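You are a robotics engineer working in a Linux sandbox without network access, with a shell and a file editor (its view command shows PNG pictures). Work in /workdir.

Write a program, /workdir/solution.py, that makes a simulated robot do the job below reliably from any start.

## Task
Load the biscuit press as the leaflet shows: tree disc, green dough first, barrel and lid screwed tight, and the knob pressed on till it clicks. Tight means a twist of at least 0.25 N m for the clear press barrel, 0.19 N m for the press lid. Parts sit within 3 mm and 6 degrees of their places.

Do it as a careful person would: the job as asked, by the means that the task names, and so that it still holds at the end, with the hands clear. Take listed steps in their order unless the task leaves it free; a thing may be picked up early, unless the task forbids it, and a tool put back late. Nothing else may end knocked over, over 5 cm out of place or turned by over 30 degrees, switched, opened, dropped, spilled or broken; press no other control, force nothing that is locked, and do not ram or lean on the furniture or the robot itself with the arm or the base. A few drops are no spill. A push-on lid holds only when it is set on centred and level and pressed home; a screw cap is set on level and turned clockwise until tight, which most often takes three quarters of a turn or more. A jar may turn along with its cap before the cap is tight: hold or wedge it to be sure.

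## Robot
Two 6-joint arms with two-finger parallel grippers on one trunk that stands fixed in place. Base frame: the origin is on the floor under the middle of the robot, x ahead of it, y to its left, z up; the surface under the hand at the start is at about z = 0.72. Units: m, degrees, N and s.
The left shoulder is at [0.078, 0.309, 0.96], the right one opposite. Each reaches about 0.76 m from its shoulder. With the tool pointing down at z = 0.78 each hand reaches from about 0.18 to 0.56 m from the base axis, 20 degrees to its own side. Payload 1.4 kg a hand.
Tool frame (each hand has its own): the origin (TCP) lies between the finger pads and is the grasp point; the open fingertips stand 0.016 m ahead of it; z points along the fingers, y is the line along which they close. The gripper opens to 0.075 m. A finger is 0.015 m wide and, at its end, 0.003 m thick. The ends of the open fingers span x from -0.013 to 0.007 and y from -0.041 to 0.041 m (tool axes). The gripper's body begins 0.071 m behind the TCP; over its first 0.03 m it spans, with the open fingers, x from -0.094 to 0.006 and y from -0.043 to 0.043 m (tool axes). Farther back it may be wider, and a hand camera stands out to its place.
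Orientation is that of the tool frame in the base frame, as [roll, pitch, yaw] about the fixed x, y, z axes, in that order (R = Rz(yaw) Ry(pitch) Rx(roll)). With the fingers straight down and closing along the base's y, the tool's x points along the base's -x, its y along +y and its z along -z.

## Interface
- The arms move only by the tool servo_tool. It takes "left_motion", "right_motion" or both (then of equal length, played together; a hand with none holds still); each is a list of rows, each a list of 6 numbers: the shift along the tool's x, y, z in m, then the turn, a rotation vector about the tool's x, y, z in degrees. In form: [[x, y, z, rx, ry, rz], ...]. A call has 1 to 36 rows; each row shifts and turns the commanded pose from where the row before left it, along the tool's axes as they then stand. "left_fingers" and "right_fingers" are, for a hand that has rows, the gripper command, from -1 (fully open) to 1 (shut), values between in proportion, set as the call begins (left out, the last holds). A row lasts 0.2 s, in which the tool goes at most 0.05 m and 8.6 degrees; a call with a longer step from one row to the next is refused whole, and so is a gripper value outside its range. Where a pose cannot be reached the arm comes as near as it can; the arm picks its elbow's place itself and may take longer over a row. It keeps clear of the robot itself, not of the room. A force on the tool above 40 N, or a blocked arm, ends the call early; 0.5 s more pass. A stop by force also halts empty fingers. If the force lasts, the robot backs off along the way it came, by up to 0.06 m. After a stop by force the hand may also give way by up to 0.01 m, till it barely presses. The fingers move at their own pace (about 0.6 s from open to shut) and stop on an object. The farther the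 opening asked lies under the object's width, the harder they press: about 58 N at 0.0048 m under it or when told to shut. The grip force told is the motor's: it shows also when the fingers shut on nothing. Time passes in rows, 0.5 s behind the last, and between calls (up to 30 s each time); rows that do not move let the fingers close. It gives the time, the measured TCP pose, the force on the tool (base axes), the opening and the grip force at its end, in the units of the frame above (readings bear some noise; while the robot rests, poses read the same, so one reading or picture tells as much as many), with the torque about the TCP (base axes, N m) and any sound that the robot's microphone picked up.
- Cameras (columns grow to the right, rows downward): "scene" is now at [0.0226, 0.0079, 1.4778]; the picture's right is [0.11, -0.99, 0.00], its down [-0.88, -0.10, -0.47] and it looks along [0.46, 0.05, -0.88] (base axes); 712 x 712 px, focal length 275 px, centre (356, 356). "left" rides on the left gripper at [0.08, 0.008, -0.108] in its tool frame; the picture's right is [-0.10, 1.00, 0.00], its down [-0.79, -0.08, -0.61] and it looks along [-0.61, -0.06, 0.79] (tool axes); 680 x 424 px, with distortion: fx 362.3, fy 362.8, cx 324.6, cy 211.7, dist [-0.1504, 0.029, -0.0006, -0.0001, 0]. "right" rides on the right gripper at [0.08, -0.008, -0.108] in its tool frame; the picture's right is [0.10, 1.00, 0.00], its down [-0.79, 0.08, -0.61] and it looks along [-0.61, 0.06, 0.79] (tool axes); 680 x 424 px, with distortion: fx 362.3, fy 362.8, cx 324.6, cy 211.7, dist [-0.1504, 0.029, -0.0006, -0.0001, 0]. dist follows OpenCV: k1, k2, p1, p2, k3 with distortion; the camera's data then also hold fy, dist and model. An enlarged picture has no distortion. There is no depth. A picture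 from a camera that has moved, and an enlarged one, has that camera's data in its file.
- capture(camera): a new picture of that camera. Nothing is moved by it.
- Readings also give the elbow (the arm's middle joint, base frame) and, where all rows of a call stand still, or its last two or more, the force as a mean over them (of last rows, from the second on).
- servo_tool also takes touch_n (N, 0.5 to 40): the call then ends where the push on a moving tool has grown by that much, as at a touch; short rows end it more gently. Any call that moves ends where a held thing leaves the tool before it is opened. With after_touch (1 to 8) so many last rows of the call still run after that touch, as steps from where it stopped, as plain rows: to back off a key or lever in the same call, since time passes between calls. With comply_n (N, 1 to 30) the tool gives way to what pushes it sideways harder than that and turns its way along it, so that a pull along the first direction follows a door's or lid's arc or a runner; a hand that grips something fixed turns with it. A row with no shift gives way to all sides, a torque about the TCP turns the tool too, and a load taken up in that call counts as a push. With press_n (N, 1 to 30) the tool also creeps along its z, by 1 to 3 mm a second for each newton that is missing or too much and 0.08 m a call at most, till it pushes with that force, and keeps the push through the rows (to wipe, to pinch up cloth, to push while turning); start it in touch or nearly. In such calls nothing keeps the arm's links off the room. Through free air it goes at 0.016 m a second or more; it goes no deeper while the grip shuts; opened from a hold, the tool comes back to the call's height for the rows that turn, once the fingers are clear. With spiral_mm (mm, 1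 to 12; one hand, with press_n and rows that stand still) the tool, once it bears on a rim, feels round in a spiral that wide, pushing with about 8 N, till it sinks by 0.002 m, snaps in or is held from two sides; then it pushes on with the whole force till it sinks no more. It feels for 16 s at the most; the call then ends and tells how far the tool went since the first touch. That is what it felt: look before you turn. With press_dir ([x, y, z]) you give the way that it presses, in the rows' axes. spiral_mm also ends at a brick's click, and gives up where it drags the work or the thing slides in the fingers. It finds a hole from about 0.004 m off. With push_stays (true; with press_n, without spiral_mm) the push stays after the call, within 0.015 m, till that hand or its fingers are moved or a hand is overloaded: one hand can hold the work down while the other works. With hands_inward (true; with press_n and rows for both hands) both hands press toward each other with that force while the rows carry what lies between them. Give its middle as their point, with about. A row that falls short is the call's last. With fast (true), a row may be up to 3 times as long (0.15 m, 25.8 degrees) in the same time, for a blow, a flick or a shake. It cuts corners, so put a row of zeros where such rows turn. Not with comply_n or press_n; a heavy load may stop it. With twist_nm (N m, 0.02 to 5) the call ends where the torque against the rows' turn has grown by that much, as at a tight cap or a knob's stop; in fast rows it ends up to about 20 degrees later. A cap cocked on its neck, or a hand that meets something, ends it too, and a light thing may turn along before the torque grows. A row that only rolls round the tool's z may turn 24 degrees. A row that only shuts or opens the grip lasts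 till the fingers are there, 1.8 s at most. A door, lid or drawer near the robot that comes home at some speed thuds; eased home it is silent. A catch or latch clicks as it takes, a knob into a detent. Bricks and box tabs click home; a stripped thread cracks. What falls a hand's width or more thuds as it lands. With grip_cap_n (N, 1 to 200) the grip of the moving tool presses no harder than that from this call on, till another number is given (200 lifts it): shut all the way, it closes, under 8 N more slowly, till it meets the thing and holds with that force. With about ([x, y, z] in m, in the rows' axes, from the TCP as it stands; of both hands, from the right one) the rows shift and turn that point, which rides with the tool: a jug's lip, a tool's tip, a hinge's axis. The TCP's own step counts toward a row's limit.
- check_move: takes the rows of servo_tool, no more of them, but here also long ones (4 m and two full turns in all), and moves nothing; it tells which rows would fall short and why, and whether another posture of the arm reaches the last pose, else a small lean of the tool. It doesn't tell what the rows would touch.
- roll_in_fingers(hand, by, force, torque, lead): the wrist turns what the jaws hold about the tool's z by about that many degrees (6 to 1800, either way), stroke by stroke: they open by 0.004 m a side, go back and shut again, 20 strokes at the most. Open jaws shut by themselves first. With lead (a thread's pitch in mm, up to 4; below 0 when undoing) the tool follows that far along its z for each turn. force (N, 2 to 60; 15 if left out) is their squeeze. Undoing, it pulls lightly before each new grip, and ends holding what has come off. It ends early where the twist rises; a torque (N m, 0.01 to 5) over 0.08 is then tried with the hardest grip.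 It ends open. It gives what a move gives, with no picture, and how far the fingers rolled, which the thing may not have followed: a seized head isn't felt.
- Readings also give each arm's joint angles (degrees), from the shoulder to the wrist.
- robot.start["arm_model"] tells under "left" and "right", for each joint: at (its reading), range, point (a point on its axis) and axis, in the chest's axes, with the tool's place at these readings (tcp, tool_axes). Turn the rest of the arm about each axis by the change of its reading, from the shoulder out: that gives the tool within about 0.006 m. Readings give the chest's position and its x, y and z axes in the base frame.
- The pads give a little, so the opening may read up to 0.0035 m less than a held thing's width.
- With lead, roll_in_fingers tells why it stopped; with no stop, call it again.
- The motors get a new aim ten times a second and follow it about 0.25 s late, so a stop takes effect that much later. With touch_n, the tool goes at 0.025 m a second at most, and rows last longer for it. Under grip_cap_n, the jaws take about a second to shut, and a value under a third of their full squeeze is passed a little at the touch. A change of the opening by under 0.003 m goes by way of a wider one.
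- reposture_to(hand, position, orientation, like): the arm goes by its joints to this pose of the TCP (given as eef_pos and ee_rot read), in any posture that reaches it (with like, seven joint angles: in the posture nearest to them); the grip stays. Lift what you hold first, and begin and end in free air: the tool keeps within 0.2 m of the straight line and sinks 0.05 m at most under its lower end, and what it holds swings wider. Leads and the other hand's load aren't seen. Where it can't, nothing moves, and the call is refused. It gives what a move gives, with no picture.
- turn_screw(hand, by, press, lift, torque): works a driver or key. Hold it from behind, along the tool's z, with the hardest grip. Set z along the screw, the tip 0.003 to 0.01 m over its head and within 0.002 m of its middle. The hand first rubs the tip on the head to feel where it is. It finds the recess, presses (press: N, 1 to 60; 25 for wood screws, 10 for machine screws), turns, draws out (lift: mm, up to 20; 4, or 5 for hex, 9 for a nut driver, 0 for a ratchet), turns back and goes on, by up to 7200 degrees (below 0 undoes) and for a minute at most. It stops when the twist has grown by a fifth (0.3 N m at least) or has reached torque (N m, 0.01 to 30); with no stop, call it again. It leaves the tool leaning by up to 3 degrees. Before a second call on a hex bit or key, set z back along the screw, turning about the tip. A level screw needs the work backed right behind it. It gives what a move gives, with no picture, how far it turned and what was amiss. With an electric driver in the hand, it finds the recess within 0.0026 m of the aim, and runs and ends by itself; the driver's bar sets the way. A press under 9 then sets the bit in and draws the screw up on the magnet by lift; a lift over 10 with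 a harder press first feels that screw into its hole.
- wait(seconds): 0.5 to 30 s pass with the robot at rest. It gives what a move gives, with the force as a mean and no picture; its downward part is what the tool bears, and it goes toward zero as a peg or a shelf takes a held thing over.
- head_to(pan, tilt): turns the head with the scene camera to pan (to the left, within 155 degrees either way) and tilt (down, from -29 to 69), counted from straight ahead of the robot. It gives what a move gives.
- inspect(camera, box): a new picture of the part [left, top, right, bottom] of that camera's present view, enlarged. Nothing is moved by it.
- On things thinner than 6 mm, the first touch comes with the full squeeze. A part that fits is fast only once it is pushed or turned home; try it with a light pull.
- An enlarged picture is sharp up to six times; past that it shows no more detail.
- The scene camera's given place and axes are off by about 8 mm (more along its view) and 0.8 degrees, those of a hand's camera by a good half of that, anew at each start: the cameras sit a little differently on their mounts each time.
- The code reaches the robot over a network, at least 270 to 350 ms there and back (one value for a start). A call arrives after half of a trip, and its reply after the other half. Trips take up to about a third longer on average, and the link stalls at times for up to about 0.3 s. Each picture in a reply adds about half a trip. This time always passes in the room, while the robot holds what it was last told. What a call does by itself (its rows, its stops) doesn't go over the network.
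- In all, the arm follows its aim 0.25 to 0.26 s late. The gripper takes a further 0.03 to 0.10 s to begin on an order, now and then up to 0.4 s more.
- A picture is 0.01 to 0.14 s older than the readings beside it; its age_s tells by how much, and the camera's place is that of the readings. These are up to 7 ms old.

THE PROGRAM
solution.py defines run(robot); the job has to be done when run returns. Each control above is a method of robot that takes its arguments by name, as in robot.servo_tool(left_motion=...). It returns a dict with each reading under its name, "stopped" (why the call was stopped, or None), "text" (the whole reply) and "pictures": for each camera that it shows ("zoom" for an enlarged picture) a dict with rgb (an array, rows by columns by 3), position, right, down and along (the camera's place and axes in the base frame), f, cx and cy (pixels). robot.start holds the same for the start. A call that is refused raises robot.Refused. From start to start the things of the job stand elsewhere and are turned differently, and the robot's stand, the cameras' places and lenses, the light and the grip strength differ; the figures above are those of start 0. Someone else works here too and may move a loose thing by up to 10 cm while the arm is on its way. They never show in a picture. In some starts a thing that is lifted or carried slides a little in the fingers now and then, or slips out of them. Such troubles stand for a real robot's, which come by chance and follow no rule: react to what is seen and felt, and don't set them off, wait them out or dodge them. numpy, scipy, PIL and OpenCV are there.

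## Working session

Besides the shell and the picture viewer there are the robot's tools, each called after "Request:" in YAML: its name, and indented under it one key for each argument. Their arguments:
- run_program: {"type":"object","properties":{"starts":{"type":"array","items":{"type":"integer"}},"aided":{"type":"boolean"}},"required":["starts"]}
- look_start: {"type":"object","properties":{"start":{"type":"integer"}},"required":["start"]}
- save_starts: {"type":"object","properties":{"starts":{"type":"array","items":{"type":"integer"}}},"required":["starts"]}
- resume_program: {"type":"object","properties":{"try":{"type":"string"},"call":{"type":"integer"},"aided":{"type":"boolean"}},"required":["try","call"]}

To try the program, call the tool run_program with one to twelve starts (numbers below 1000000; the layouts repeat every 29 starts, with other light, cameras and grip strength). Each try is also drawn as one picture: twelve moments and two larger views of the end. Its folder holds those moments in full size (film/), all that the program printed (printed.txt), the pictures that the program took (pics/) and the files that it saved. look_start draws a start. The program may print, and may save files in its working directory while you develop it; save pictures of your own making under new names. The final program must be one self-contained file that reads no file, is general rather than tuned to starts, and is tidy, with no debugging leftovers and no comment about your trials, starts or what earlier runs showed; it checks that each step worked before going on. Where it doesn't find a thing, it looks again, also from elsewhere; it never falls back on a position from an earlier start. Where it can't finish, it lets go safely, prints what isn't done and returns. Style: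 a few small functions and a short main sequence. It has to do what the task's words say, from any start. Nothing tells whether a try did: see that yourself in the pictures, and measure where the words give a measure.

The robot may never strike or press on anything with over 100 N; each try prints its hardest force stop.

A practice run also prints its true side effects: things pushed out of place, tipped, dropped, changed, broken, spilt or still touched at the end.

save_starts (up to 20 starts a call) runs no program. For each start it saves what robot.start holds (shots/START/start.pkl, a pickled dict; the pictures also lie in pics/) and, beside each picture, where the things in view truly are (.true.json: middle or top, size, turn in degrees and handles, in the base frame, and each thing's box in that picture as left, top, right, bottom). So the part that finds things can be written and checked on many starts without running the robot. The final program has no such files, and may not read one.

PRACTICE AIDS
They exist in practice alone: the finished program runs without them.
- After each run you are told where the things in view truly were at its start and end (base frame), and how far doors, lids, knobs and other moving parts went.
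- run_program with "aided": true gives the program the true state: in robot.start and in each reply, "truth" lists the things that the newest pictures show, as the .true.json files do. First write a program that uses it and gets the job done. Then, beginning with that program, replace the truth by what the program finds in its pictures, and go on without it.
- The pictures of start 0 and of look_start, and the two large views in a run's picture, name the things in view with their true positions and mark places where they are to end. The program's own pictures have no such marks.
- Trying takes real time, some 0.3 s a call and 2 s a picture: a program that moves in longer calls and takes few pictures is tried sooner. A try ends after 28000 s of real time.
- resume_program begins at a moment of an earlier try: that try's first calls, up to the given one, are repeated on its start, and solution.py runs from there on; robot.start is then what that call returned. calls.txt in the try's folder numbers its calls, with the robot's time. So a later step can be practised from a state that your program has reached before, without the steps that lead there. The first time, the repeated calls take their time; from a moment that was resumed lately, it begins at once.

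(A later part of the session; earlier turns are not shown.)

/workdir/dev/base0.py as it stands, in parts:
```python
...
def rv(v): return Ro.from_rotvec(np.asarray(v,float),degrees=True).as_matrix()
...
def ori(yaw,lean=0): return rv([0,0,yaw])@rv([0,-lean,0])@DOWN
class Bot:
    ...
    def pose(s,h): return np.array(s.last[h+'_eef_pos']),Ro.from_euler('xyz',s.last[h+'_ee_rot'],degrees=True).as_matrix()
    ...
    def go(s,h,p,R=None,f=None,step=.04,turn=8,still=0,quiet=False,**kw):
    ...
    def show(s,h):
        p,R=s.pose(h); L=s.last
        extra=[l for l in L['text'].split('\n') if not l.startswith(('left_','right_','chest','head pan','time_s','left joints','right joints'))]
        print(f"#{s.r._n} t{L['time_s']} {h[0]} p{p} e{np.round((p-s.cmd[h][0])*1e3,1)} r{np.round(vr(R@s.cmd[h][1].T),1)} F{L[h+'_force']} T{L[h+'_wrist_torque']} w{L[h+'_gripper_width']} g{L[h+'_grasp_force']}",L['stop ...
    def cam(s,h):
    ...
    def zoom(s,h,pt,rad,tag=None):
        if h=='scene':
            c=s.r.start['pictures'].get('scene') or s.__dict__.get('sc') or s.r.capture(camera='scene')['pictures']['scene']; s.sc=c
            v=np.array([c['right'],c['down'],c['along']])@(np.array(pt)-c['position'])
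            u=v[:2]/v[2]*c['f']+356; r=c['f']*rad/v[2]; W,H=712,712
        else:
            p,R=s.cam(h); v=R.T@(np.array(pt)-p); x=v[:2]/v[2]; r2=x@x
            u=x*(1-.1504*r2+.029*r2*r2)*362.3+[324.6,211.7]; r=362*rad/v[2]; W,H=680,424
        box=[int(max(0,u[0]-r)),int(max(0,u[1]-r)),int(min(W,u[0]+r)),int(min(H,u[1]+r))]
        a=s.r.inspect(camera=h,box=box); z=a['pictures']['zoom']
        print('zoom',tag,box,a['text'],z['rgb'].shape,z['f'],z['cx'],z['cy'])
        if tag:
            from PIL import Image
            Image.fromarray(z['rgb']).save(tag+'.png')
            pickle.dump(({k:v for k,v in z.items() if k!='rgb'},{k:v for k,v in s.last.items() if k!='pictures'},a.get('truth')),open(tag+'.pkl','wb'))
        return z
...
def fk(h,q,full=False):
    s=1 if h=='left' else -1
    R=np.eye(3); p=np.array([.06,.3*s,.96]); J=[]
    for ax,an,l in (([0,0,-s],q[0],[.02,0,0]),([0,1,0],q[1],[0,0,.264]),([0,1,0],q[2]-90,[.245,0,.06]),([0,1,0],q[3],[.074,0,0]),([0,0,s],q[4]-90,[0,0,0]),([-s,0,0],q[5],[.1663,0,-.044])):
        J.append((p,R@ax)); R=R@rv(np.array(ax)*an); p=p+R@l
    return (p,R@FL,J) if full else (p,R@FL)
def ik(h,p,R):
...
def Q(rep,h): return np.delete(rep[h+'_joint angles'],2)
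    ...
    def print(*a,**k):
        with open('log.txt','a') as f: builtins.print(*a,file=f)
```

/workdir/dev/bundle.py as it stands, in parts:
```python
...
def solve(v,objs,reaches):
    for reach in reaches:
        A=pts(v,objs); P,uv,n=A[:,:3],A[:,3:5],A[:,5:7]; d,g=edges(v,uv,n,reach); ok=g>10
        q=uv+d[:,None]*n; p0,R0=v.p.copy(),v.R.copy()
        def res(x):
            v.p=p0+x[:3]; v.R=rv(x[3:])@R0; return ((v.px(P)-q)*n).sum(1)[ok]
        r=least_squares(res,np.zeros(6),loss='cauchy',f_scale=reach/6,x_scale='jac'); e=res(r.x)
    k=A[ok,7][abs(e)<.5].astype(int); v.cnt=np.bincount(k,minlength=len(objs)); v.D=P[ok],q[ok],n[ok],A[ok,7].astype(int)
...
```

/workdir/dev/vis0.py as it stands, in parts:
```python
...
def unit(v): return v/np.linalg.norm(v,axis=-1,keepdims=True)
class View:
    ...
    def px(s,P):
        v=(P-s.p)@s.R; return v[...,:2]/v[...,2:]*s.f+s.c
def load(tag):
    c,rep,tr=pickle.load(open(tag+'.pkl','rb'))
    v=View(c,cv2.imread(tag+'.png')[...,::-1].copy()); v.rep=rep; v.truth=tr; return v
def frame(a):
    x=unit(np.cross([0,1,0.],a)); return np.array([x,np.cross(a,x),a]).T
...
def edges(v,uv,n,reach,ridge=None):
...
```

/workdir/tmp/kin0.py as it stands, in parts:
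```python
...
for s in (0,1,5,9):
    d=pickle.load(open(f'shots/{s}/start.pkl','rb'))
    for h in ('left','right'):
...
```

View /workdir/tmp/a.png

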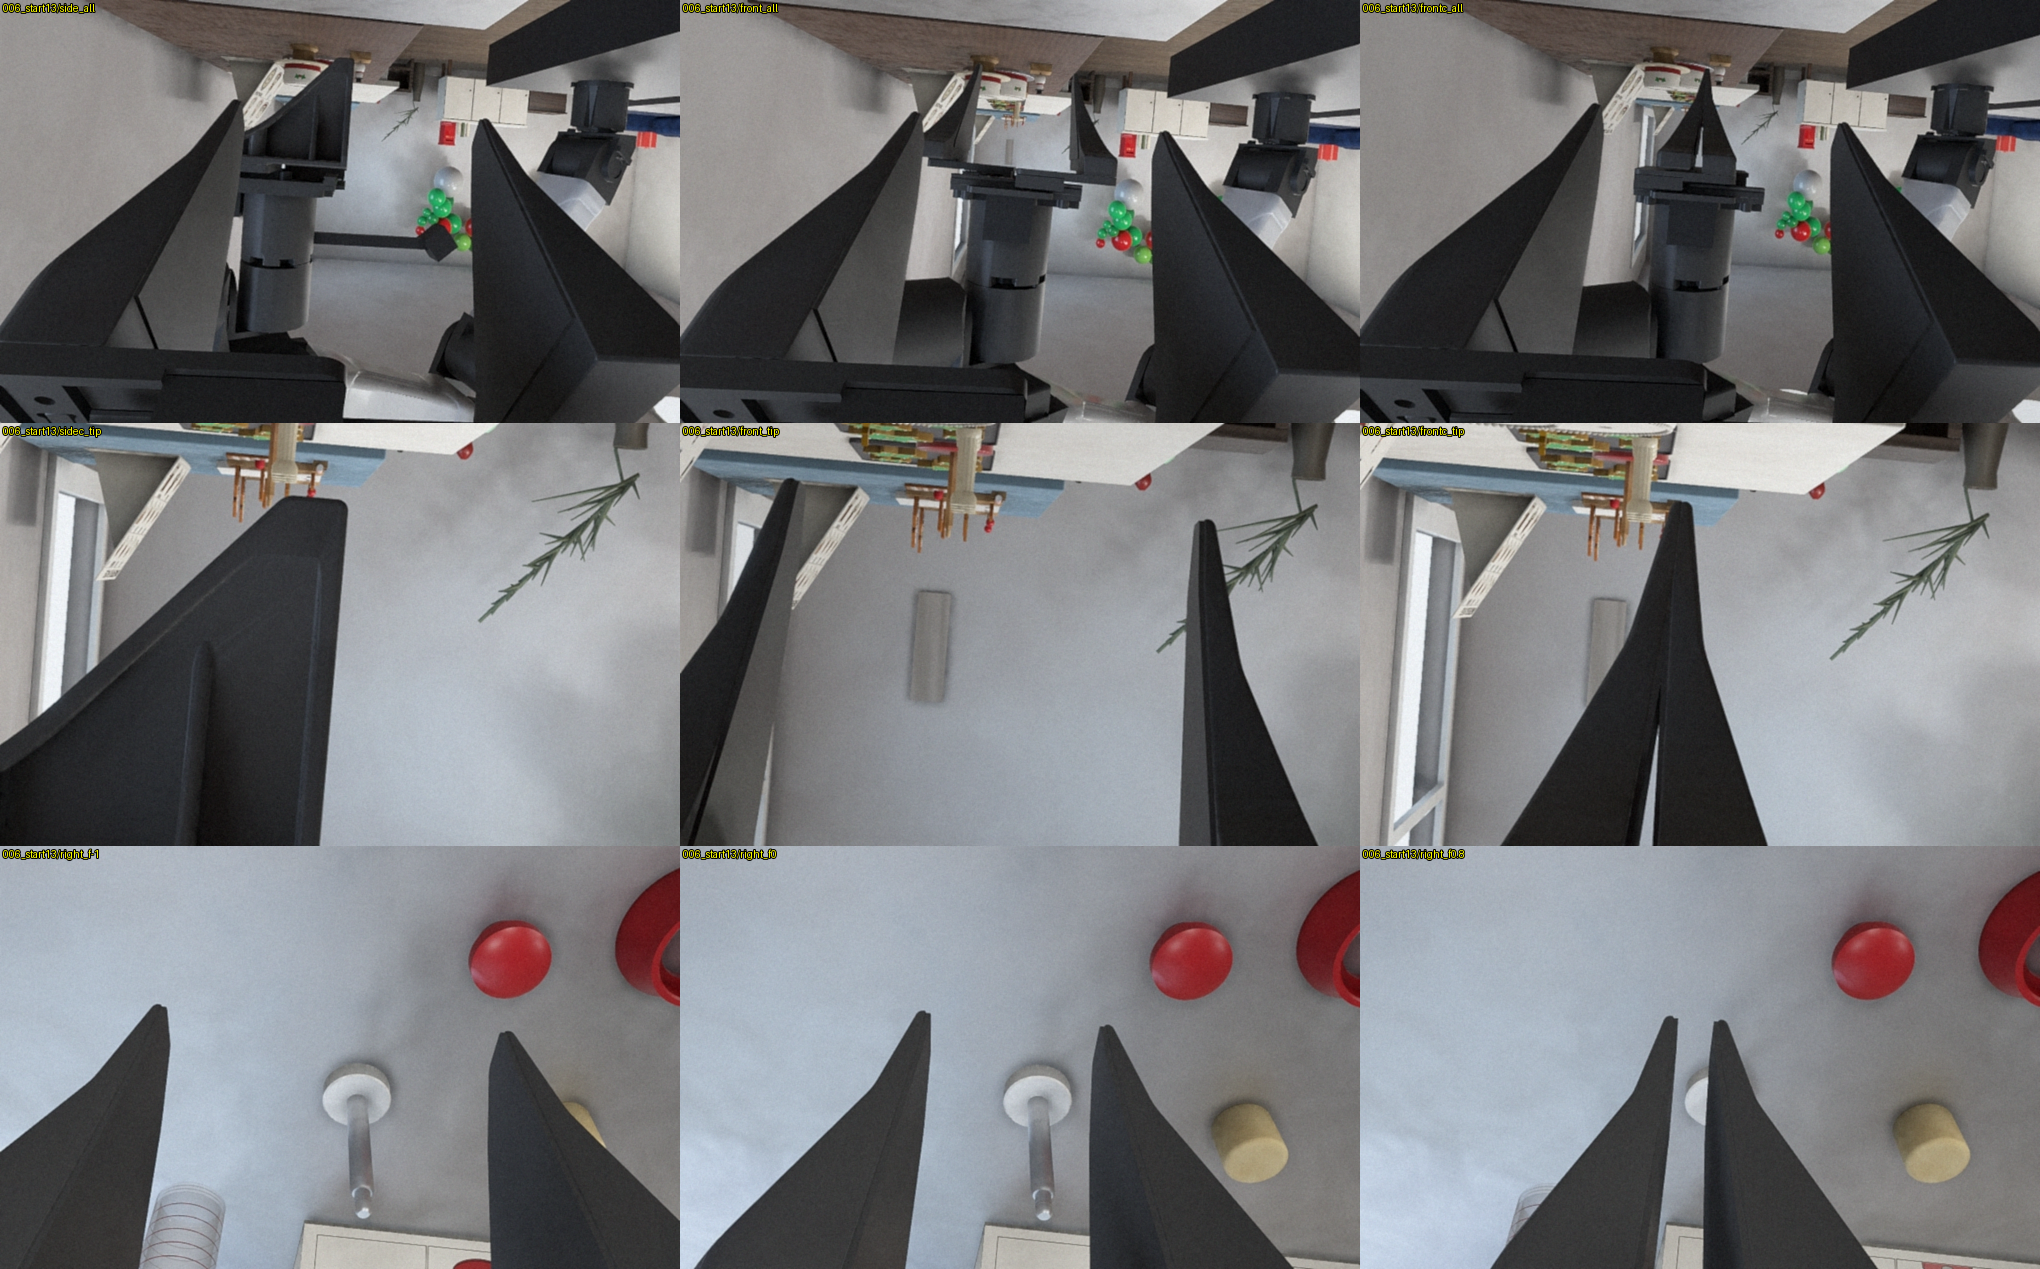

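```bash
cd /workdir; cat > dev/e5.py <<'E'
def run(robot):
    b=Bot(robot); rng=np.random.default_rng(0); h='right'; log=[]
    b.go('left',[.22,.55,.98],ori(50))
    c=np.array([.36,-.08,.87]); R=ori(20)
    b.go(h,c,R)
    def path(ps,tag,still=0):
        rows=[]
        for p,R in ps:
            rows+=b.rows(h,p,R); b.cmd[h]=(p,R)
        b.last=robot.servo_tool(right_motion=rows+[[0]*6]*still)
        log.append((tag,b.cmd[h],b.pose(h),Q(b.last,h),b.last[h+'_force'],b.last.get(h+'_mean force')))
    for i in range(40): path([(c+rng.uniform(-.005,.005,3),R)],'A')
    for i in range(10): path([(b.cmd[h][0]+rng.uniform(-.00002,.00002,3),R)],'Z')
    for i in range(6): path([],'Y',still=2)
    for i in range(20):
        p=c+rng.uniform(-.005,.005,3); p0=b.cmd[h][0]; path([(p0+(p-p0)*t,R) for t in np.linspace(.2,1,5)],'B',still=3)
    for amp,n,tag in ((.8,8,'C'),(.6,14,'D')):
      for i in range(16):
        p=c+rng.uniform(-.005,.005,3); q=ik(h,p,R)
        path([fk(h,q+amp*(1-k/n)*(-1)**k*np.array([.6,1,-1,.5,.5,.5])) for k in range(n+1)],tag)
    for i in range(4):
        path([(c+[0,0,.04],R)],'U')
        for k in range(8): path([(c+[0,0,.035-.005*k],R)],'V')
    pickle.dump(log,open('ctl.pkl','wb'))
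E
cat dev/base0.py dev/e5.py > solution.py; cat > dev/ctl.py <<'E'
import sys; sys.path.insert(0,'dev')
from base0 import *
L=pickle.load(open(sys.argv[1]+'/ctl.pkl','rb')); h='right'
qc=np.array([ik(h,*l[1]) for l in L]); qm=np.array([ik(h,*l[2]) for l in L]); e=np.array([(l[2][0]-l[1][0])*1e3 for l in L]); tag=np.array([l[0] for l in L])
for t in 'AZYBCDV': print(t,e[tag==t].mean(0).round(2),e[tag==t].std(0).round(2),(qm-qc)[tag==t].mean(0).round(2),(qm-qc)[tag==t].std(0).round(2))
if len(sys.argv)>2:
  for i in list(range(28,62))+list(range(len(L)-18,len(L))): print(tag[i],(qc[i]-qc[i-1]).round(2)[:4],(qm[i]-qm[i-1]).round(2)[:4],(qm[i]-qc[i]).round(2),e[i].round(1))
E
```

```text
(no output)
```

Request:
run_program:
  starts: [13,8]
  aided: true

```text
start 13: the program ran to its end; ended at 249 s after 146 calls; force stops 0; side effects: none; picture: runs/007_start13/film.png
truly, at the start (base frame, m): biscuit press foot middle [0.408, -0.017, 0.733], turned -158.0 degrees; tree disc middle [0.335, 0.218, 0.741], turned -64.0 degrees; green dough roll middle [0.593, 0.203, 0.742], turned 1.0 degrees; cream dough roll middle [0.54, -0.038, 0.737], turned -111.0 degrees; press plunger middle [0.527, -0.168, 0.767], turned -73.0 degrees; clear press barrel middle [0.642, -0.268, 0.769], turned 179.0 degrees; press lid middle [0.238, -0.016, 0.728], turned -43.0 degrees; plunger knob middle [0.426, -0.108, 0.733], turned -98.0 degrees; star disc middle [0.369, 0.146, 0.741], turned -64.0 degrees; disc holder middle [0.335, 0.218, 0.73], turned 26.0 degrees; heart disc middle [0.3, 0.29, 0.741], turned -64.0 degrees; dough board middle [0.552, 0.163, 0.724], turned 29.0 degrees; leaflet middle [0.756, 0.016, 0.853], turned -93.0 degrees
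truly, at the end (base frame, m): biscuit press foot middle [0.408, -0.017, 0.733], turned -158.0 degrees; tree disc middle [0.335, 0.218, 0.741], turned -64.0 degrees; green dough roll middle [0.593, 0.203, 0.742], turned 1.0 degrees; cream dough roll middle [0.54, -0.038, 0.737], turned -111.0 degrees; press plunger middle [0.527, -0.168, 0.767], turned -73.0 degrees; clear press barrel middle [0.642, -0.268, 0.769], turned 179.0 degrees; press lid middle [0.238, -0.016, 0.728], turned -43.0 degrees; plunger knob middle [0.426, -0.108, 0.733], turned -98.0 degrees; star disc middle [0.369, 0.146, 0.741], turned -64.0 degrees; disc holder middle [0.335, 0.218, 0.73], turned 26.0 degrees; dough board middle [0.552, 0.163, 0.724], turned 29.0 degrees; heart disc middle [0.3, 0.29, 0.741], turned -64.0 degrees; leaflet middle [0.756, 0.016, 0.853], turned -93.0 degrees

start 8: the program ran to its end; ended at 252 s after 146 calls; force stops 0; side effects: none; picture: runs/007_start8/film.png
truly, at the start (base frame, m): biscuit press foot middle [0.498, -0.196, 0.733], turned -82.0 degrees; tree disc middle [0.453, 0.2, 0.741], turned -97.0 degrees; green dough roll middle [0.338, 0.013, 0.737], turned -128.0 degrees; cream dough roll middle [0.331, -0.059, 0.737], turned -109.0 degrees; press plunger middle [0.367, -0.166, 0.767], turned -155.0 degrees; clear press barrel middle [0.519, -0.042, 0.769], turned 34.0 degrees; press lid middle [0.651, -0.319, 0.728], turned 132.0 degrees; plunger knob middle [0.4, -0.257, 0.733], turned -6.0 degrees; star disc middle [0.443, 0.121, 0.741], turned -97.0 degrees; disc holder middle [0.453, 0.2, 0.73], turned -7.0 degrees; heart disc middle [0.464, 0.279, 0.741], turned -97.0 degrees; dough board middle [0.56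, 0.16, 0.724], turned 0.0 degrees
truly, at the end (base frame, m): biscuit press foot middle [0.498, -0.196, 0.733], turned -82.0 degrees; tree disc middle [0.453, 0.2, 0.741], turned -97.0 degrees; green dough roll middle [0.338, 0.013, 0.737], turned -128.0 degrees; cream dough roll middle [0.331, -0.059, 0.737], turned -109.0 degrees; press plunger middle [0.367, -0.166, 0.767], turned -155.0 degrees; clear press barrel middle [0.519, -0.042, 0.769], turned 34.0 degrees; press lid middle [0.651, -0.319, 0.728], turned 132.0 degrees; plunger knob middle [0.4, -0.257, 0.733], turned -6.0 degrees; star disc middle [0.443, 0.121, 0.741], turned -97.0 degrees; disc holder middle [0.453, 0.2, 0.73], turned -7.0 degrees; dough board middle [0.56, 0.16, 0.724], turned 0.0 degrees; heart disc middle [0.464, 0.279, 0.741], turned -97.0 degrees; leaflet middle [0.799, 0.02, 0.853], turned -106.0 degrees
```

```bash
cd /workdir; python3 dev/ctl.py runs/007_start13 1;  python3 dev/ctl.py runs/007_start8
```

```text
A [-1.46  0.15 -1.05] [1.7 1.7 3. ] [ 0.02  0.11  0.14  0.06 -0.26  0.09] [0.23 0.58 0.52 0.3  0.03 0.33]
Z [ 0.57 -1.74 -1.75] [0.16 0.06 0.04] [-0.34  0.54 -0.35  0.37 -0.25 -0.38] [0.02 0.02 0.03 0.01 0.   0.03]
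Y [ 0.18 -1.6  -1.64] [0.07 0.05 0.  ] [-0.29  0.48 -0.28  0.35 -0.25 -0.39] [0.01 0.01 0.01 0.01 0.   0.01]
B [-1.25 -0.5  -1.84] [1.47 1.68 3.19] [-0.06  0.16  0.25 -0.06 -0.23  0.  ] [0.22 0.65 0.6  0.41 0.03 0.37]
C [-0.64 -0.23  0.3 ] [0.82 0.66 2.15] [ 0.02 -0.06  0.05  0.12  0.01  0.06] [0.06 0.35 0.22 0.19 0.07 0.14]
D [-1.56 -0.14 -1.  ] [0.72 0.42 1.87] [0.13 0.17 0.03 0.23 0.06 0.14] [0.05 0.39 0.25 0.19 0.07 0.17]
V [-0.99 -0.1   2.09] [0.81 0.74 2.77] [ 0.09 -0.15 -0.22  0.53  0.06  0.1 ] [0.07 0.52 0.27 0.15 0.03 0.04]
A [ 0.3   0.15 -0.07 -0.08] [ 0.14  0.09 -0.13  0.14] [-0.1   0.22 -0.27  0.19 -0.24 -0.1 ] [ 0.3  0.2 -0.2]
A [-1.11  0.16 -0.31  0.14] [-0.54 -0.    0.08 -0.07] [ 0.47  0.05  0.11 -0.02 -0.24  0.57] [-2.8  3.2 -0.7]
A [ 0.97  1.5  -0.77 -0.73] [ 0.32  0.42 -0.01 -0.63] [-0.18 -1.03  0.87  0.08 -0.29 -0.18] [-2.5 -2.3  3.5]
A [ 0.06 -0.65 -1.15  1.8 ] [ 0.03 -0.   -0.97  1.19] [-0.21 -0.38  1.05 -0.52 -0.24 -0.31] [-1.7 -2.3 -1.7]
A [ 0.55 -1.3   2.26 -0.96] [ 0.52 -0.16  1.17 -0.41] [-0.25  0.76 -0.04  0.03 -0.3  -0.45] [-0.3 -1.5 -4.4]
A [-1.09  1.   -0.08 -0.92] [-0.53  0.13  0.03 -0.66] [ 0.31 -0.11  0.06  0.3  -0.27  0.31] [-2.8  1.7  0.8]
A [ 0.52  0.5  -0.9   0.4 ] [ 0.19  0.02 -0.38  0.16] [-0.02 -0.59  0.58  0.06 -0.22 -0.12] [-2.2 -1.   1.7]
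A [-0.34 -1.49  0.86  0.63] [-0.03 -0.17  0.12  0.34] [ 0.29  0.73 -0.16 -0.23 -0.29  0.19] [-1.1  2.8 -4. ]
A [ 0.72 -0.36  1.32 -0.96] [ 0.19  0.03  0.66 -0.25] [-0.24  1.12 -0.82  0.48 -0.2  -0.34] [ 1.2 -0.6 -3.5]
A [-0.    0.34  0.87 -1.21] [-0.05 -0.03  1.01 -1.19] [-0.28  0.75 -0.69  0.49 -0.25 -0.38] [ 1.1 -0.9 -1.8]
A [-0.81  0.52 -2.99  2.47] [-0.32  0.03 -1.56  1.76] [ 0.21  0.26  0.74 -0.22 -0.2   0.3 ] [-4.  -0.1 -4.3]
A [ 0.92 -0.33  2.56 -2.23] [ 0.34  0.02  1.36 -1.61] [-0.37  0.61 -0.46  0.4  -0.25 -0.37] [ 0.9 -1.7 -1.8]
Z [ 0. -0. -0.  0.] [-0.   -0.03  0.05 -0.02] [-0.37  0.58 -0.41  0.38 -0.25 -0.37] [ 0.8 -1.8 -1.8]
Z [-0. -0.  0. -0.] [ 0.01 -0.02  0.03 -0.01] [-0.37  0.56 -0.38  0.37 -0.25 -0.37] [ 0.7 -1.8 -1.8]
Z [-0.  0. -0. -0.] [0. 0. 0. 0.] [-0.36  0.56 -0.38  0.38 -0.25 -0.36] [ 0.7 -1.8 -1.8]
Z [ 0. -0.  0. -0.] [ 0.01 -0.02  0.03 -0.01] [-0.36  0.54 -0.35  0.36 -0.25 -0.36] [ 0.6 -1.8 -1.8]
Z [-0.  0. -0. -0.] [ 0.01  0.01 -0.02  0.01] [-0.34  0.55 -0.37  0.37 -0.25 -0.34] [ 0.6 -1.7 -1.8]
Z [ 0.  0. -0.  0.] [ 0.01 -0.02  0.03 -0.01] [-0.34  0.53 -0.34  0.36 -0.25 -0.34] [ 0.5 -1.7 -1.8]
Z [-0.  0. -0.  0.] [ 0.01  0.   -0.01  0.  ] [-0.32  0.54 -0.34  0.36 -0.25 -0.43] [ 0.5 -1.7 -1.8]
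Z [ 0.  0. -0. -0.] [ 0.01 -0.02  0.03 -0.01] [-0.32  0.51 -0.31  0.35 -0.25 -0.42] [ 0.4 -1.7 -1.7]
Z [ 0.  0.  0. -0.] [0. 0. 0. 0.] [-0.32  0.51 -0.31  0.35 -0.25 -0.42] [ 0.4 -1.7 -1.7]
Z [-0.  0. -0.  0.] [ 0.02 -0.01 -0.    0.02] [-0.3   0.5  -0.31  0.37 -0.25 -0.4 ] [ 0.3 -1.6 -1.6]
Y [0. 0. 0. 0.] [0. 0. 0. 0.] [-0.3   0.5  -0.31  0.37 -0.25 -0.4 ] [ 0.3 -1.6 -1.6]
Y [0. 0. 0. 0.] [ 0.01 -0.02  0.03 -0.01] [-0.29  0.48 -0.28  0.35 -0.25 -0.39] [ 0.2 -1.6 -1.6]
Y [0. 0. 0. 0.] [0. 0. 0. 0.] [-0.29  0.48 -0.28  0.35 -0.25 -0.39] [ 0.2 -1.6 -1.6]
Y [0. 0. 0. 0.] [0. 0. 0. 0.] [-0.29  0.48 -0.28  0.35 -0.25 -0.39] [ 0.2 -1.6 -1.6]
Y [0. 0. 0. 0.] [ 0.02 -0.01  0.01 -0.  ] [-0.27  0.47 -0.27  0.35 -0.25 -0.37] [ 0.1 -1.5 -1.6]
Y [0. 0. 0. 0.] [0. 0. 0. 0.] [-0.27  0.47 -0.27  0.35 -0.25 -0.37] [ 0.1 -1.5 -1.6]
B [-0.5  -0.72  1.13 -0.41] [-0.26 -0.09  0.99 -0.38] [-0.04  1.1  -0.41  0.38 -0.28  0.06] [-1.3 -0.2 -4.9]
B [-0.61  0.67 -2.55  1.88] [-0.44  0.07 -1.33  0.98] [ 0.13  0.5   0.8  -0.53 -0.2   0.43] [-3.3 -0.1 -6.2]
B [-0.39  0.26 -0.81  0.54] [-0.45 -0.08 -0.45  0.32] [ 0.07  0.16  1.16 -0.76 -0.24  0.37] [-3.4 -0.6 -5.5]
B [ 0.98 -1.04  2.71 -1.67] [ 0.58 -0.27  1.37 -0.59] [-0.33  0.93 -0.19  0.32 -0.27 -0.43] [-0.6 -2.4 -4.7]
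B [ 0.34  1.33 -2.97  1.64] [ 0.19 -0.01 -1.53  0.62] [-0.48 -0.41  1.25 -0.7  -0.24 -0.68] [-0.9 -4.2 -2.4]
B [-0.66 -1.28  1.87 -0.58] [-0.25 -0.04  0.29 -0.03] [-0.06  0.83 -0.33 -0.15 -0.2  -0.06] [ 0.8  0.7 -4. ]
U [ 0.   -1.82 -6.36  8.18] [-0.25 -0.26 -5.26  7.58] [-0.01  0.62  0.8  -0.06  0.06  0.08] [-3.3 -2.5 -6.7]
V [ 0.    0.16  0.9  -1.05] [ 0.09  0.01  0.05 -0.47] [ 0.07  0.47 -0.05  0.53  0.06  0.07] [-2.2 -1.1 -2.3]
V [ 0.    0.18  0.87 -1.04] [ 0.    0.06  0.56 -0.93] [ 0.07  0.35 -0.35  0.64  0.04  0.07] [-1.3 -0.4 -0.4]
V [ 0.    0.2   0.84 -1.04] [ 0.02  0.02  0.74 -0.85] [ 0.09  0.17 -0.45  0.82  0.07  0.09] [-1.4 -0.4  1.2]
V [ 0.    0.22  0.81 -1.03] [-0.05  0.03  0.65 -1.  ] [ 0.05 -0.02 -0.61  0.84  0.05  0.05] [-0.5 -0.1  2.9]
V [ 0.    0.24  0.78 -1.02] [ 0.1  -0.02  1.   -1.17] [ 0.14 -0.28 -0.39  0.69  0.1   0.14] [-0.9  0.3  3.6]
V [ 0.    0.26  0.75 -1.01] [-0.09 -0.01  1.24 -1.24] [ 0.05 -0.54  0.1   0.47  0.1   0.05] [-1.5 -0.9  3.3]
V [ 0.    0.28  0.73 -1.  ] [ 0.05  0.02  0.67 -0.81] [ 0.1  -0.8   0.05  0.65  0.03  0.1 ] [-1.9 -0.5  5.2]
V [ 0.    0.29  0.7  -0.99] [ 0.07  0.06  0.9  -1.15] [ 0.17 -1.04  0.25  0.49  0.08  0.17] [-2.1 -0.2  5.8]
U [ 0.   -1.82 -6.36  8.18] [-0.23 -0.22 -5.4   7.27] [-0.05  0.56  1.21 -0.42  0.06  0.04] [-3.5 -3.  -8.1]
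V [ 0.    0.16  0.9  -1.05] [ 0.03  0.02 -0.02 -0.31] [-0.03  0.42  0.3   0.32  0.04  0.07] [-2.5 -2.  -3.4]
V [ 0.    0.18  0.87 -1.04] [ 0.1   0.08  0.24 -0.83] [ 0.07  0.32 -0.33  0.54  0.07  0.07] [-1.  -0.3 -0.4]
V [ 0.    0.2   0.84 -1.04] [-0.04 -0.    1.04 -1.14] [ 0.03  0.12 -0.12  0.44  0.09  0.03] [-1.1 -0.8  0. ]
V [ 0.    0.22  0.81 -1.03] [-0.05  0.03  0.63 -0.88] [-0.01 -0.06 -0.3   0.58  0.05  0.09] [-0.6 -0.6  1.9]
V [ 0.    0.24  0.78 -1.02] [ 0.01  0.03  0.7  -0.93] [-0.   -0.27 -0.38  0.68  0.1   0.1 ] [-0.3 -0.5  3.5]
V [ 0.    0.26  0.75 -1.01] [-0.02 -0.08  1.02 -1.26] [-0.03 -0.6  -0.11  0.43  0.08  0.07] [-0.1 -0.5  4.4]
V [ 0.    0.28  0.73 -1.  ] [ 0.17  0.08  0.83 -1.22] [ 0.14 -0.8  -0.01  0.21  0.06  0.14] [-0.2  0.9  5.1]
V [ 0.    0.29  0.7  -0.99] [-0.05  0.21  0.57 -0.78] [ 0.09 -0.88 -0.14  0.42  0.05  0.09] [0.  0.6 6.2]
A [-0.78  0.26 -2.48] [1.99 1.82 2.93] [-0.08  0.59 -0.25  0.21 -0.43 -0.14] [0.26 0.49 0.51 0.32 0.03 0.32]
Z [ 0.79 -0.72 -0.64] [0.24 0.25 0.03] [-0.31  0.59 -0.7   0.61 -0.44 -0.41] [0.05 0.02 0.03 0.02 0.   0.05]
Y [ 0.25 -0.35 -0.73] [0.1  0.04 0.04] [-0.18  0.57 -0.65  0.6  -0.35 -0.38] [0.01 0.01 0.03 0.01 0.   0.01]
B [-1.28  0.32 -1.35] [1.35 1.82 2.72] [ 0.    0.25  0.    0.11 -0.37 -0.11] [0.25 0.67 0.52 0.38 0.04 0.34]
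C [-0.1   0.07  0.82] [0.98 0.81 1.76] [-0.    0.08 -0.29  0.35 -0.05 -0.04] [0.11 0.28 0.2  0.27 0.03 0.15]
D [-0.75 -0.04 -0.44] [0.76 0.88 2.38] [ 0.07  0.34 -0.36  0.48  0.04  0.06] [0.12 0.42 0.23 0.23 0.04 0.14]
V [-0.26  0.39  2.73] [0.87 0.67 2.99] [ 0.11  0.17 -0.85  0.99  0.08 -0.03] [0.06 0.47 0.28 0.15 0.03 0.04]
```

```bash
cd /workdir; cat > dev/finger.py <<'E'
import sys; sys.path.insert(0,'dev')
from vis0 import *
from base0 import *
from scipy.optimize import least_squares
def wire(a,w):
    segs=[((7,a[0],14.5),(7,a[1],a[2]),14),((7,a[1],a[2]),(a[8],a[3],-30),12),((6.5,.8,15.5),(6.5,1.7,15.5),5),((5,a[4],16),(a[5],a[4],16),5),((a[5],a[4],16),(a[6],a[7],-15),14)]
    P,T=[],[]
    for s in (-1,1):
        for p,q,n in segs:
            p,q=[(np.array(x)/1e3+[0,w/2,0])*[1,s,1] for x in (p,q)]
            P+=[p+(q-p)*(k+.5)/n for k in range(n)]; T+=[q-p]*n
    return np.array(P),unit(np.array(T))
a0=np.array([2.4,7,-10,16,0,-4.6,-35,0,7.]); V=[]
def nominal(h):
    sg=1 if h=='left' else -1
    u,_,v=np.linalg.svd(np.array([[-.098*sg,.9952,0],[-.787,-.077*sg,-.612],[-.609,-.06*sg,.791]]).T); return np.array([.08,.008*sg,-.108]),u@v
for s in range(19):
    d=pickle.load(open(f'shots/{s}/start.pkl','rb'))
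    for h in ('left','right'):
        c=d['pictures'][h]; K=np.array([[c['f'],0,c['cx']-.5],[0,c['fy'],c['cy']-.5],[0,0,1]]); K2=K.copy(); K2[1,1]=c['f']
        v=View(c,cv2.undistort(c['rgb'],K,np.array(c['dist']),None,K2)); v.h=h; v.w=d[h+'_gripper_width']; v.tag=s; V.append(v)
for h in ('left','right'):
    for f in (-1,0,.8):
        v=load(f'runs/006_start13/{h}_f{f}'); v.h=h; v.w=v.rep[h+'_gripper_width']; v.tag=113; V.append(v)
keys=sorted({(v.tag,v.h) for v in V}); X=np.zeros((len(keys),6))
def setp(v,x): p,R=nominal(v.h); v.p=p+x[:3]/1e3; v.R=rv(x[3:])@R
def norm(v,P,T): uv=v.px(P); t=unit(v.px(P+T*1e-4)-uv); return uv,t[:,::-1]*[1,-1]
for v in V:
    v.k=keys.index((v.tag,v.h))
    if v.w<.07: continue
    setp(v,np.zeros(6)); P,T=wire(a0,v.w); uv,n=norm(v,P,T)
    g=np.log(cv2.GaussianBlur(v.img.max(2),(0,0),1.5)+20); gx,gy=cv2.Sobel(g,-1,1,0),cv2.Sobel(g,-1,0,1)
    C=np.stack(np.meshgrid(np.arange(-12,12.1,.7),np.arange(-14,14.1,.7),np.arange(-24,24.1,2)),-1).reshape(-1,3)@v.R.T
    q=np.clip(np.round(v.px(P[None]-C[:,None]/1e3)).astype(int),0,[679,422])
    S=np.minimum(abs(gx[q[...,1],q[...,0]]*n[:,0]+gy[q[...,1],q[...,0]]*n[:,1]),1.).mean(1); X[v.k,:3]=C[S.argmax()]
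a=a0.copy()
for reach in (5,4,3,2,2):
    for v in V:
        setp(v,X[v.k]); uv,n=norm(v,*wire(a,v.w)); d,g=edges(v,uv,n,reach); v.D=uv+d[:,None]*n,n,g>6
    def rk(k,x,aa):
        o=[x*[.02,.02,.02,1,1,1]]
        for v in V:
            if v.k==k:
                setp(v,x); q,n,ok=v.D; e=((v.px(wire(aa,v.w)[0])-q)*n).sum(1)*ok; s=reach/5; o.append(np.sign(e)*s*np.sqrt(np.log1p((e/s)**2)))
        return np.concatenate(o)
    for it in range(4):
        H=np.eye(9)*.01; g=(a-a0)*.01
        for k in range(len(keys)):
            r=least_squares(lambda x:rk(k,x,a),X[k]); X[k]=r.x
            Ja=np.array([(rk(k,X[k],a+d*1e-4)-r.fun)/1e-4 for d in np.eye(9)]).T; Ja-=r.jac@np.linalg.lstsq(r.jac,Ja,rcond=None)[0]; H+=Ja.T@Ja; g+=Ja.T@r.fun
        a-=np.linalg.solve(H,g)
print(a.round(2))
for k,x in enumerate(X): print(keys[k],x.round(1),np.sqrt(np.mean(rk(k,x,a)**2)).round(2),end='\n' if k%2 else '   ')
print(X.mean(0),X.std(0))
E
time python3 dev/finger.py
```

```text
[  2.75   7.53 -12.03  14.84   0.26  -6.03 -30.53   0.68   7.22]
(0, 'left') [-3.   4.4  4.1 -0.1 -0.1 -0.2] 0.18   (0, 'right') [-1.1  3.6 -2.9 -0.1  0.2 -0.2] 0.15
(1, 'left') [ 5.3  1.8  5.7  0.  -0.5 -0.2] 0.19   (1, 'right') [ 4.7 -2.3 -6.1  0.3  0.3 -0.2] 0.19
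(2, 'left') [-0.6 -3.   2.5 -0.2 -0.1 -0.4] 0.19   (2, 'right') [-4.3  6.5  3.7  0.1 -0.1 -0.1] 0.17
(3, 'left') [ 8.6 -0.1 -4.3  0.4 -0.3 -0.2] 0.2   (3, 'right') [-7.1 -0.8  8.1 -0.1 -0.1  0.1] 0.19
(4, 'left') [ 2.7  1.6 -4.1 -0.1 -0.  -0.2] 0.22   (4, 'right') [ 2.8  0.2 -1.8 -0.2 -0.1 -0. ] 0.18
(5, 'left') [ 1.1 -1.9  0.5 -0.3 -0.2 -0.2] 0.16   (5, 'right') [-4.  -2.3  0.4  0.3  0.1  0.2] 0.17
(6, 'left') [ 2.6 -2.3 -2.9  0.1  0.1 -0.5] 0.28   (6, 'right') [ 0.2 -0.8 -4.3  0.2  0.   0.4] 0.19
(7, 'left') [-11.1   4.1   5.9  -0.5   0.5   0.1] 0.21   (7, 'right') [ 0.7  1.9  2.8 -0.2 -0.1  0.1] 0.18
(8, 'left') [ 2.6 -2.8 -5.7 -0.1  0.3 -0.1] 0.18   (8, 'right') [ 0.2 -0.7 -2.2 -0.1 -0.4  0.1] 0.18
(9, 'left') [-4.4  0.2  4.8  0.  -0.1  0.1] 0.18   (9, 'right') [-1.9  0.8  3.3 -0.2  0.1 -0. ] 0.17
(10, 'left') [-1.  -2.2  0.4 -0.1 -0.1 -0.3] 0.16   (10, 'right') [ 5.8 -0.7  3.1 -0.1  0.2  0.2] 0.17
(11, 'left') [ 6.6  0.3 -9.3 -0.2 -0.1  0. ] 0.17   (11, 'right') [ 0.8  0.9 -2.2 -0.  -0.1 -0.1] 0.17
(12, 'left') [ 3.1 -4.2 -7.  -0.5  0.4  0. ] 0.19   (12, 'right') [-3.4  1.7 12.9 -0.   0.1 -0.1] 0.19
(13, 'left') [-4.7  2.   6.  -0.2  0.1  0.1] 0.18   (13, 'right') [ 1.2  1.9  7.1 -0.1  0.1  0.3] 0.17
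(14, 'left') [-0.2  0.4 -0.3  0.  -0.3  0.4] 0.19   (14, 'right') [ 6.8 -2.5 -6.6  0.3  0.1  0.2] 0.21
(15, 'left') [ 1.1 -1.3 -0.4 -0.1 -0.4  0.1] 0.19   (15, 'right') [-1.6  1.5 -1.2  0.1  0.   0.3] 0.18
(16, 'left') [-0.5 -0.9  3.3 -0.1 -0.   0.1] 0.17   (16, 'right') [-3.5  2.   5.1 -0.1 -0.1  0.1] 0.17
(17, 'left') [-3.7 -2.2  5.5  0.2  0.  -0.2] 0.18   (17, 'right') [ 5.9 -1.8  0.9 -0.5 -0.7 -0.1] 0.19
(18, 'left') [ 3.9  0.5 -0.4 -0.   0.2 -0.2] 0.17   (18, 'right') [ 1.3  2.6  3.2  0.3 -0.2  0.3] 0.2
(113, 'left') [-4.3  1.9  6.  -0.2 -0.1  0.1] 0.34   (113, 'right') [ 1.4  2.2  7.  -0.1 -0.   0.4] 0.33
[ 0.2201  0.2515  1.0199 -0.0522 -0.0357  0.0095] [4.0791 2.2905 4.8234 0.205  0.2324 0.2184]
real	0m31.985s
user	0m29.404s
sys	0m2.563s
```

```bash
cd /workdir; cat > dev/rings.py <<'E'
import sys,json; sys.path.insert(0,'dev')
from vis0 import *
from scipy.optimize import least_squares
v=load('runs/004_start10/barrel_0')
im=cv2.resize(v.rgb[80:380,240:480,::-1],None,fx=3,fy=3,interpolation=cv2.INTER_CUBIC).astype(float); im=np.clip((im-im.mean())*3+128,0,255).astype(np.uint8)
def circ(r,z,a): return np.c_[r*np.cos(a),r*np.sin(a),z+0*a]
x=np.array([.256+.004,-.338+.006,.722,.04,-.01]); A=np.linspace(0,6.283,90,endpoint=False)
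def W(P,x): return P@frame(unit(np.r_[x[3:5],1])).T+x[:3]
def box(x):
    t=v.px(W(circ(.024,.098,A),x)); b=v.px(W(circ(.024,0,A),x))
    return np.r_[t[:,0].min()-277,t[:,0].max()-440,t[:,1].max()-362,b[:,1].min()-101,b[b[:,1].argmin(),0]-350,(x[3:]-[.04,-.01])*100]
x=least_squares(box,x,x_scale=.001,diff_step=1e-3).x; print(x)
az=np.arctan2(*(v.p-x[:3])[1::-1]); zs=np.arange(0,.1,.0002)
pr=np.array([cv2.remap(v.img,v.px(W(circ(.024,z,az+np.linspace(-.5,.5,30)),x))[None].astype(np.float32),None,cv2.INTER_LINEAR)[0].mean(0) for z in zs])
g=pr[:,1]; d=(g[:-16]+g[16:])/2-g[8:-8]
print([(round(zs[8+i]*1e3,1),round(d[i])) for i in range(1,len(d)-1) if d[i]>2 and d[i]>=d[i-1] and d[i]>d[i+1]])
cv2.imwrite('tmp/a.png',im)
c=json.load(open('runs/002_start0/pics/001_zoom.json')); s=View(c,cv2.imread('runs/002_start0/pics/001_zoom.png'))
print([t for t in json.load(open('shots/13/pics/000_scene.true.json'))['things']+json.load(open('shots/13/pics/000_left.true.json'))['things']+json.load(open('shots/13/pics/000_right.true.json'))['things'] if 'leaf' in t['name']])
def lf(y):
    u=np.array([-np.sin(y[2]),np.cos(y[2]),0]); n=np.array([np.cos(y[2])*np.sin(y[3]),np.sin(y[2])*np.sin(y[3]),np.cos(y[3])]); o=np.r_[y[:2],.721]
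    return (s.px(np.array([o+u*y[4]/2,o-u*y[4]/2,o-u*y[4]/2+n*y[5],o+u*y[4]/2+n*y[5]]))-[[61,560],[604,601],[678,141],[36,99]]).ravel()
r=least_squares(lf,[.75,.07,0,.3,.36,.27]); print(r.x,r.fun)
E
python3 dev/rings.py
```

```text
[ 0.2592 -0.331   0.7186  0.0539 -0.0209]
[(np.float64(9.4), 7), (np.float64(17.0), 14), (np.float64(27.2), 17), (np.float64(37.2), 19), (np.float64(47.6), 24), (np.float64(57.6), 28), (np.float64(67.8), 33), (np.float64(78.0), 37), (np.float64(87.4), 2), (np.float64(90.4), 5), (np.float64(93.4), 8), (np.float64(96.4), 10)]
[{'name': 'leaflet', 'centre': [0.756, 0.016, 0.853], 'size': [0.42, 0.193, 0.265], 'yaw': -93.0, 'tilt': 0, 'foot_top_z': [0.72, 0.985], 'box': [292, 236, 425, 334]}, {'name': 'leaflet', 'centre': [0.756, 0.016, 0.853], 'size': [0.42, 0.193, 0.265], 'yaw': -93.0, 'tilt': 0, 'foot_top_z': [0.72, 0.985], 'box': [42, 286, 375, 462]}, {'name': 'leaflet', 'centre': [0.756, 0.016, 0.853], 'size': [0.42, 0.193, 0.265], 'yaw': -93.0, 'tilt': 0, 'foot_top_z': [0.72, 0.985], 'box': [275, 283, 582, 462]}]
[0.7438 0.096  0.0092 0.5424 0.4219 0.3004] [ 0.0019 -0.9974 -0.2425  0.9548  0.2126 -1.1681 -0.0097  1.2162]
```

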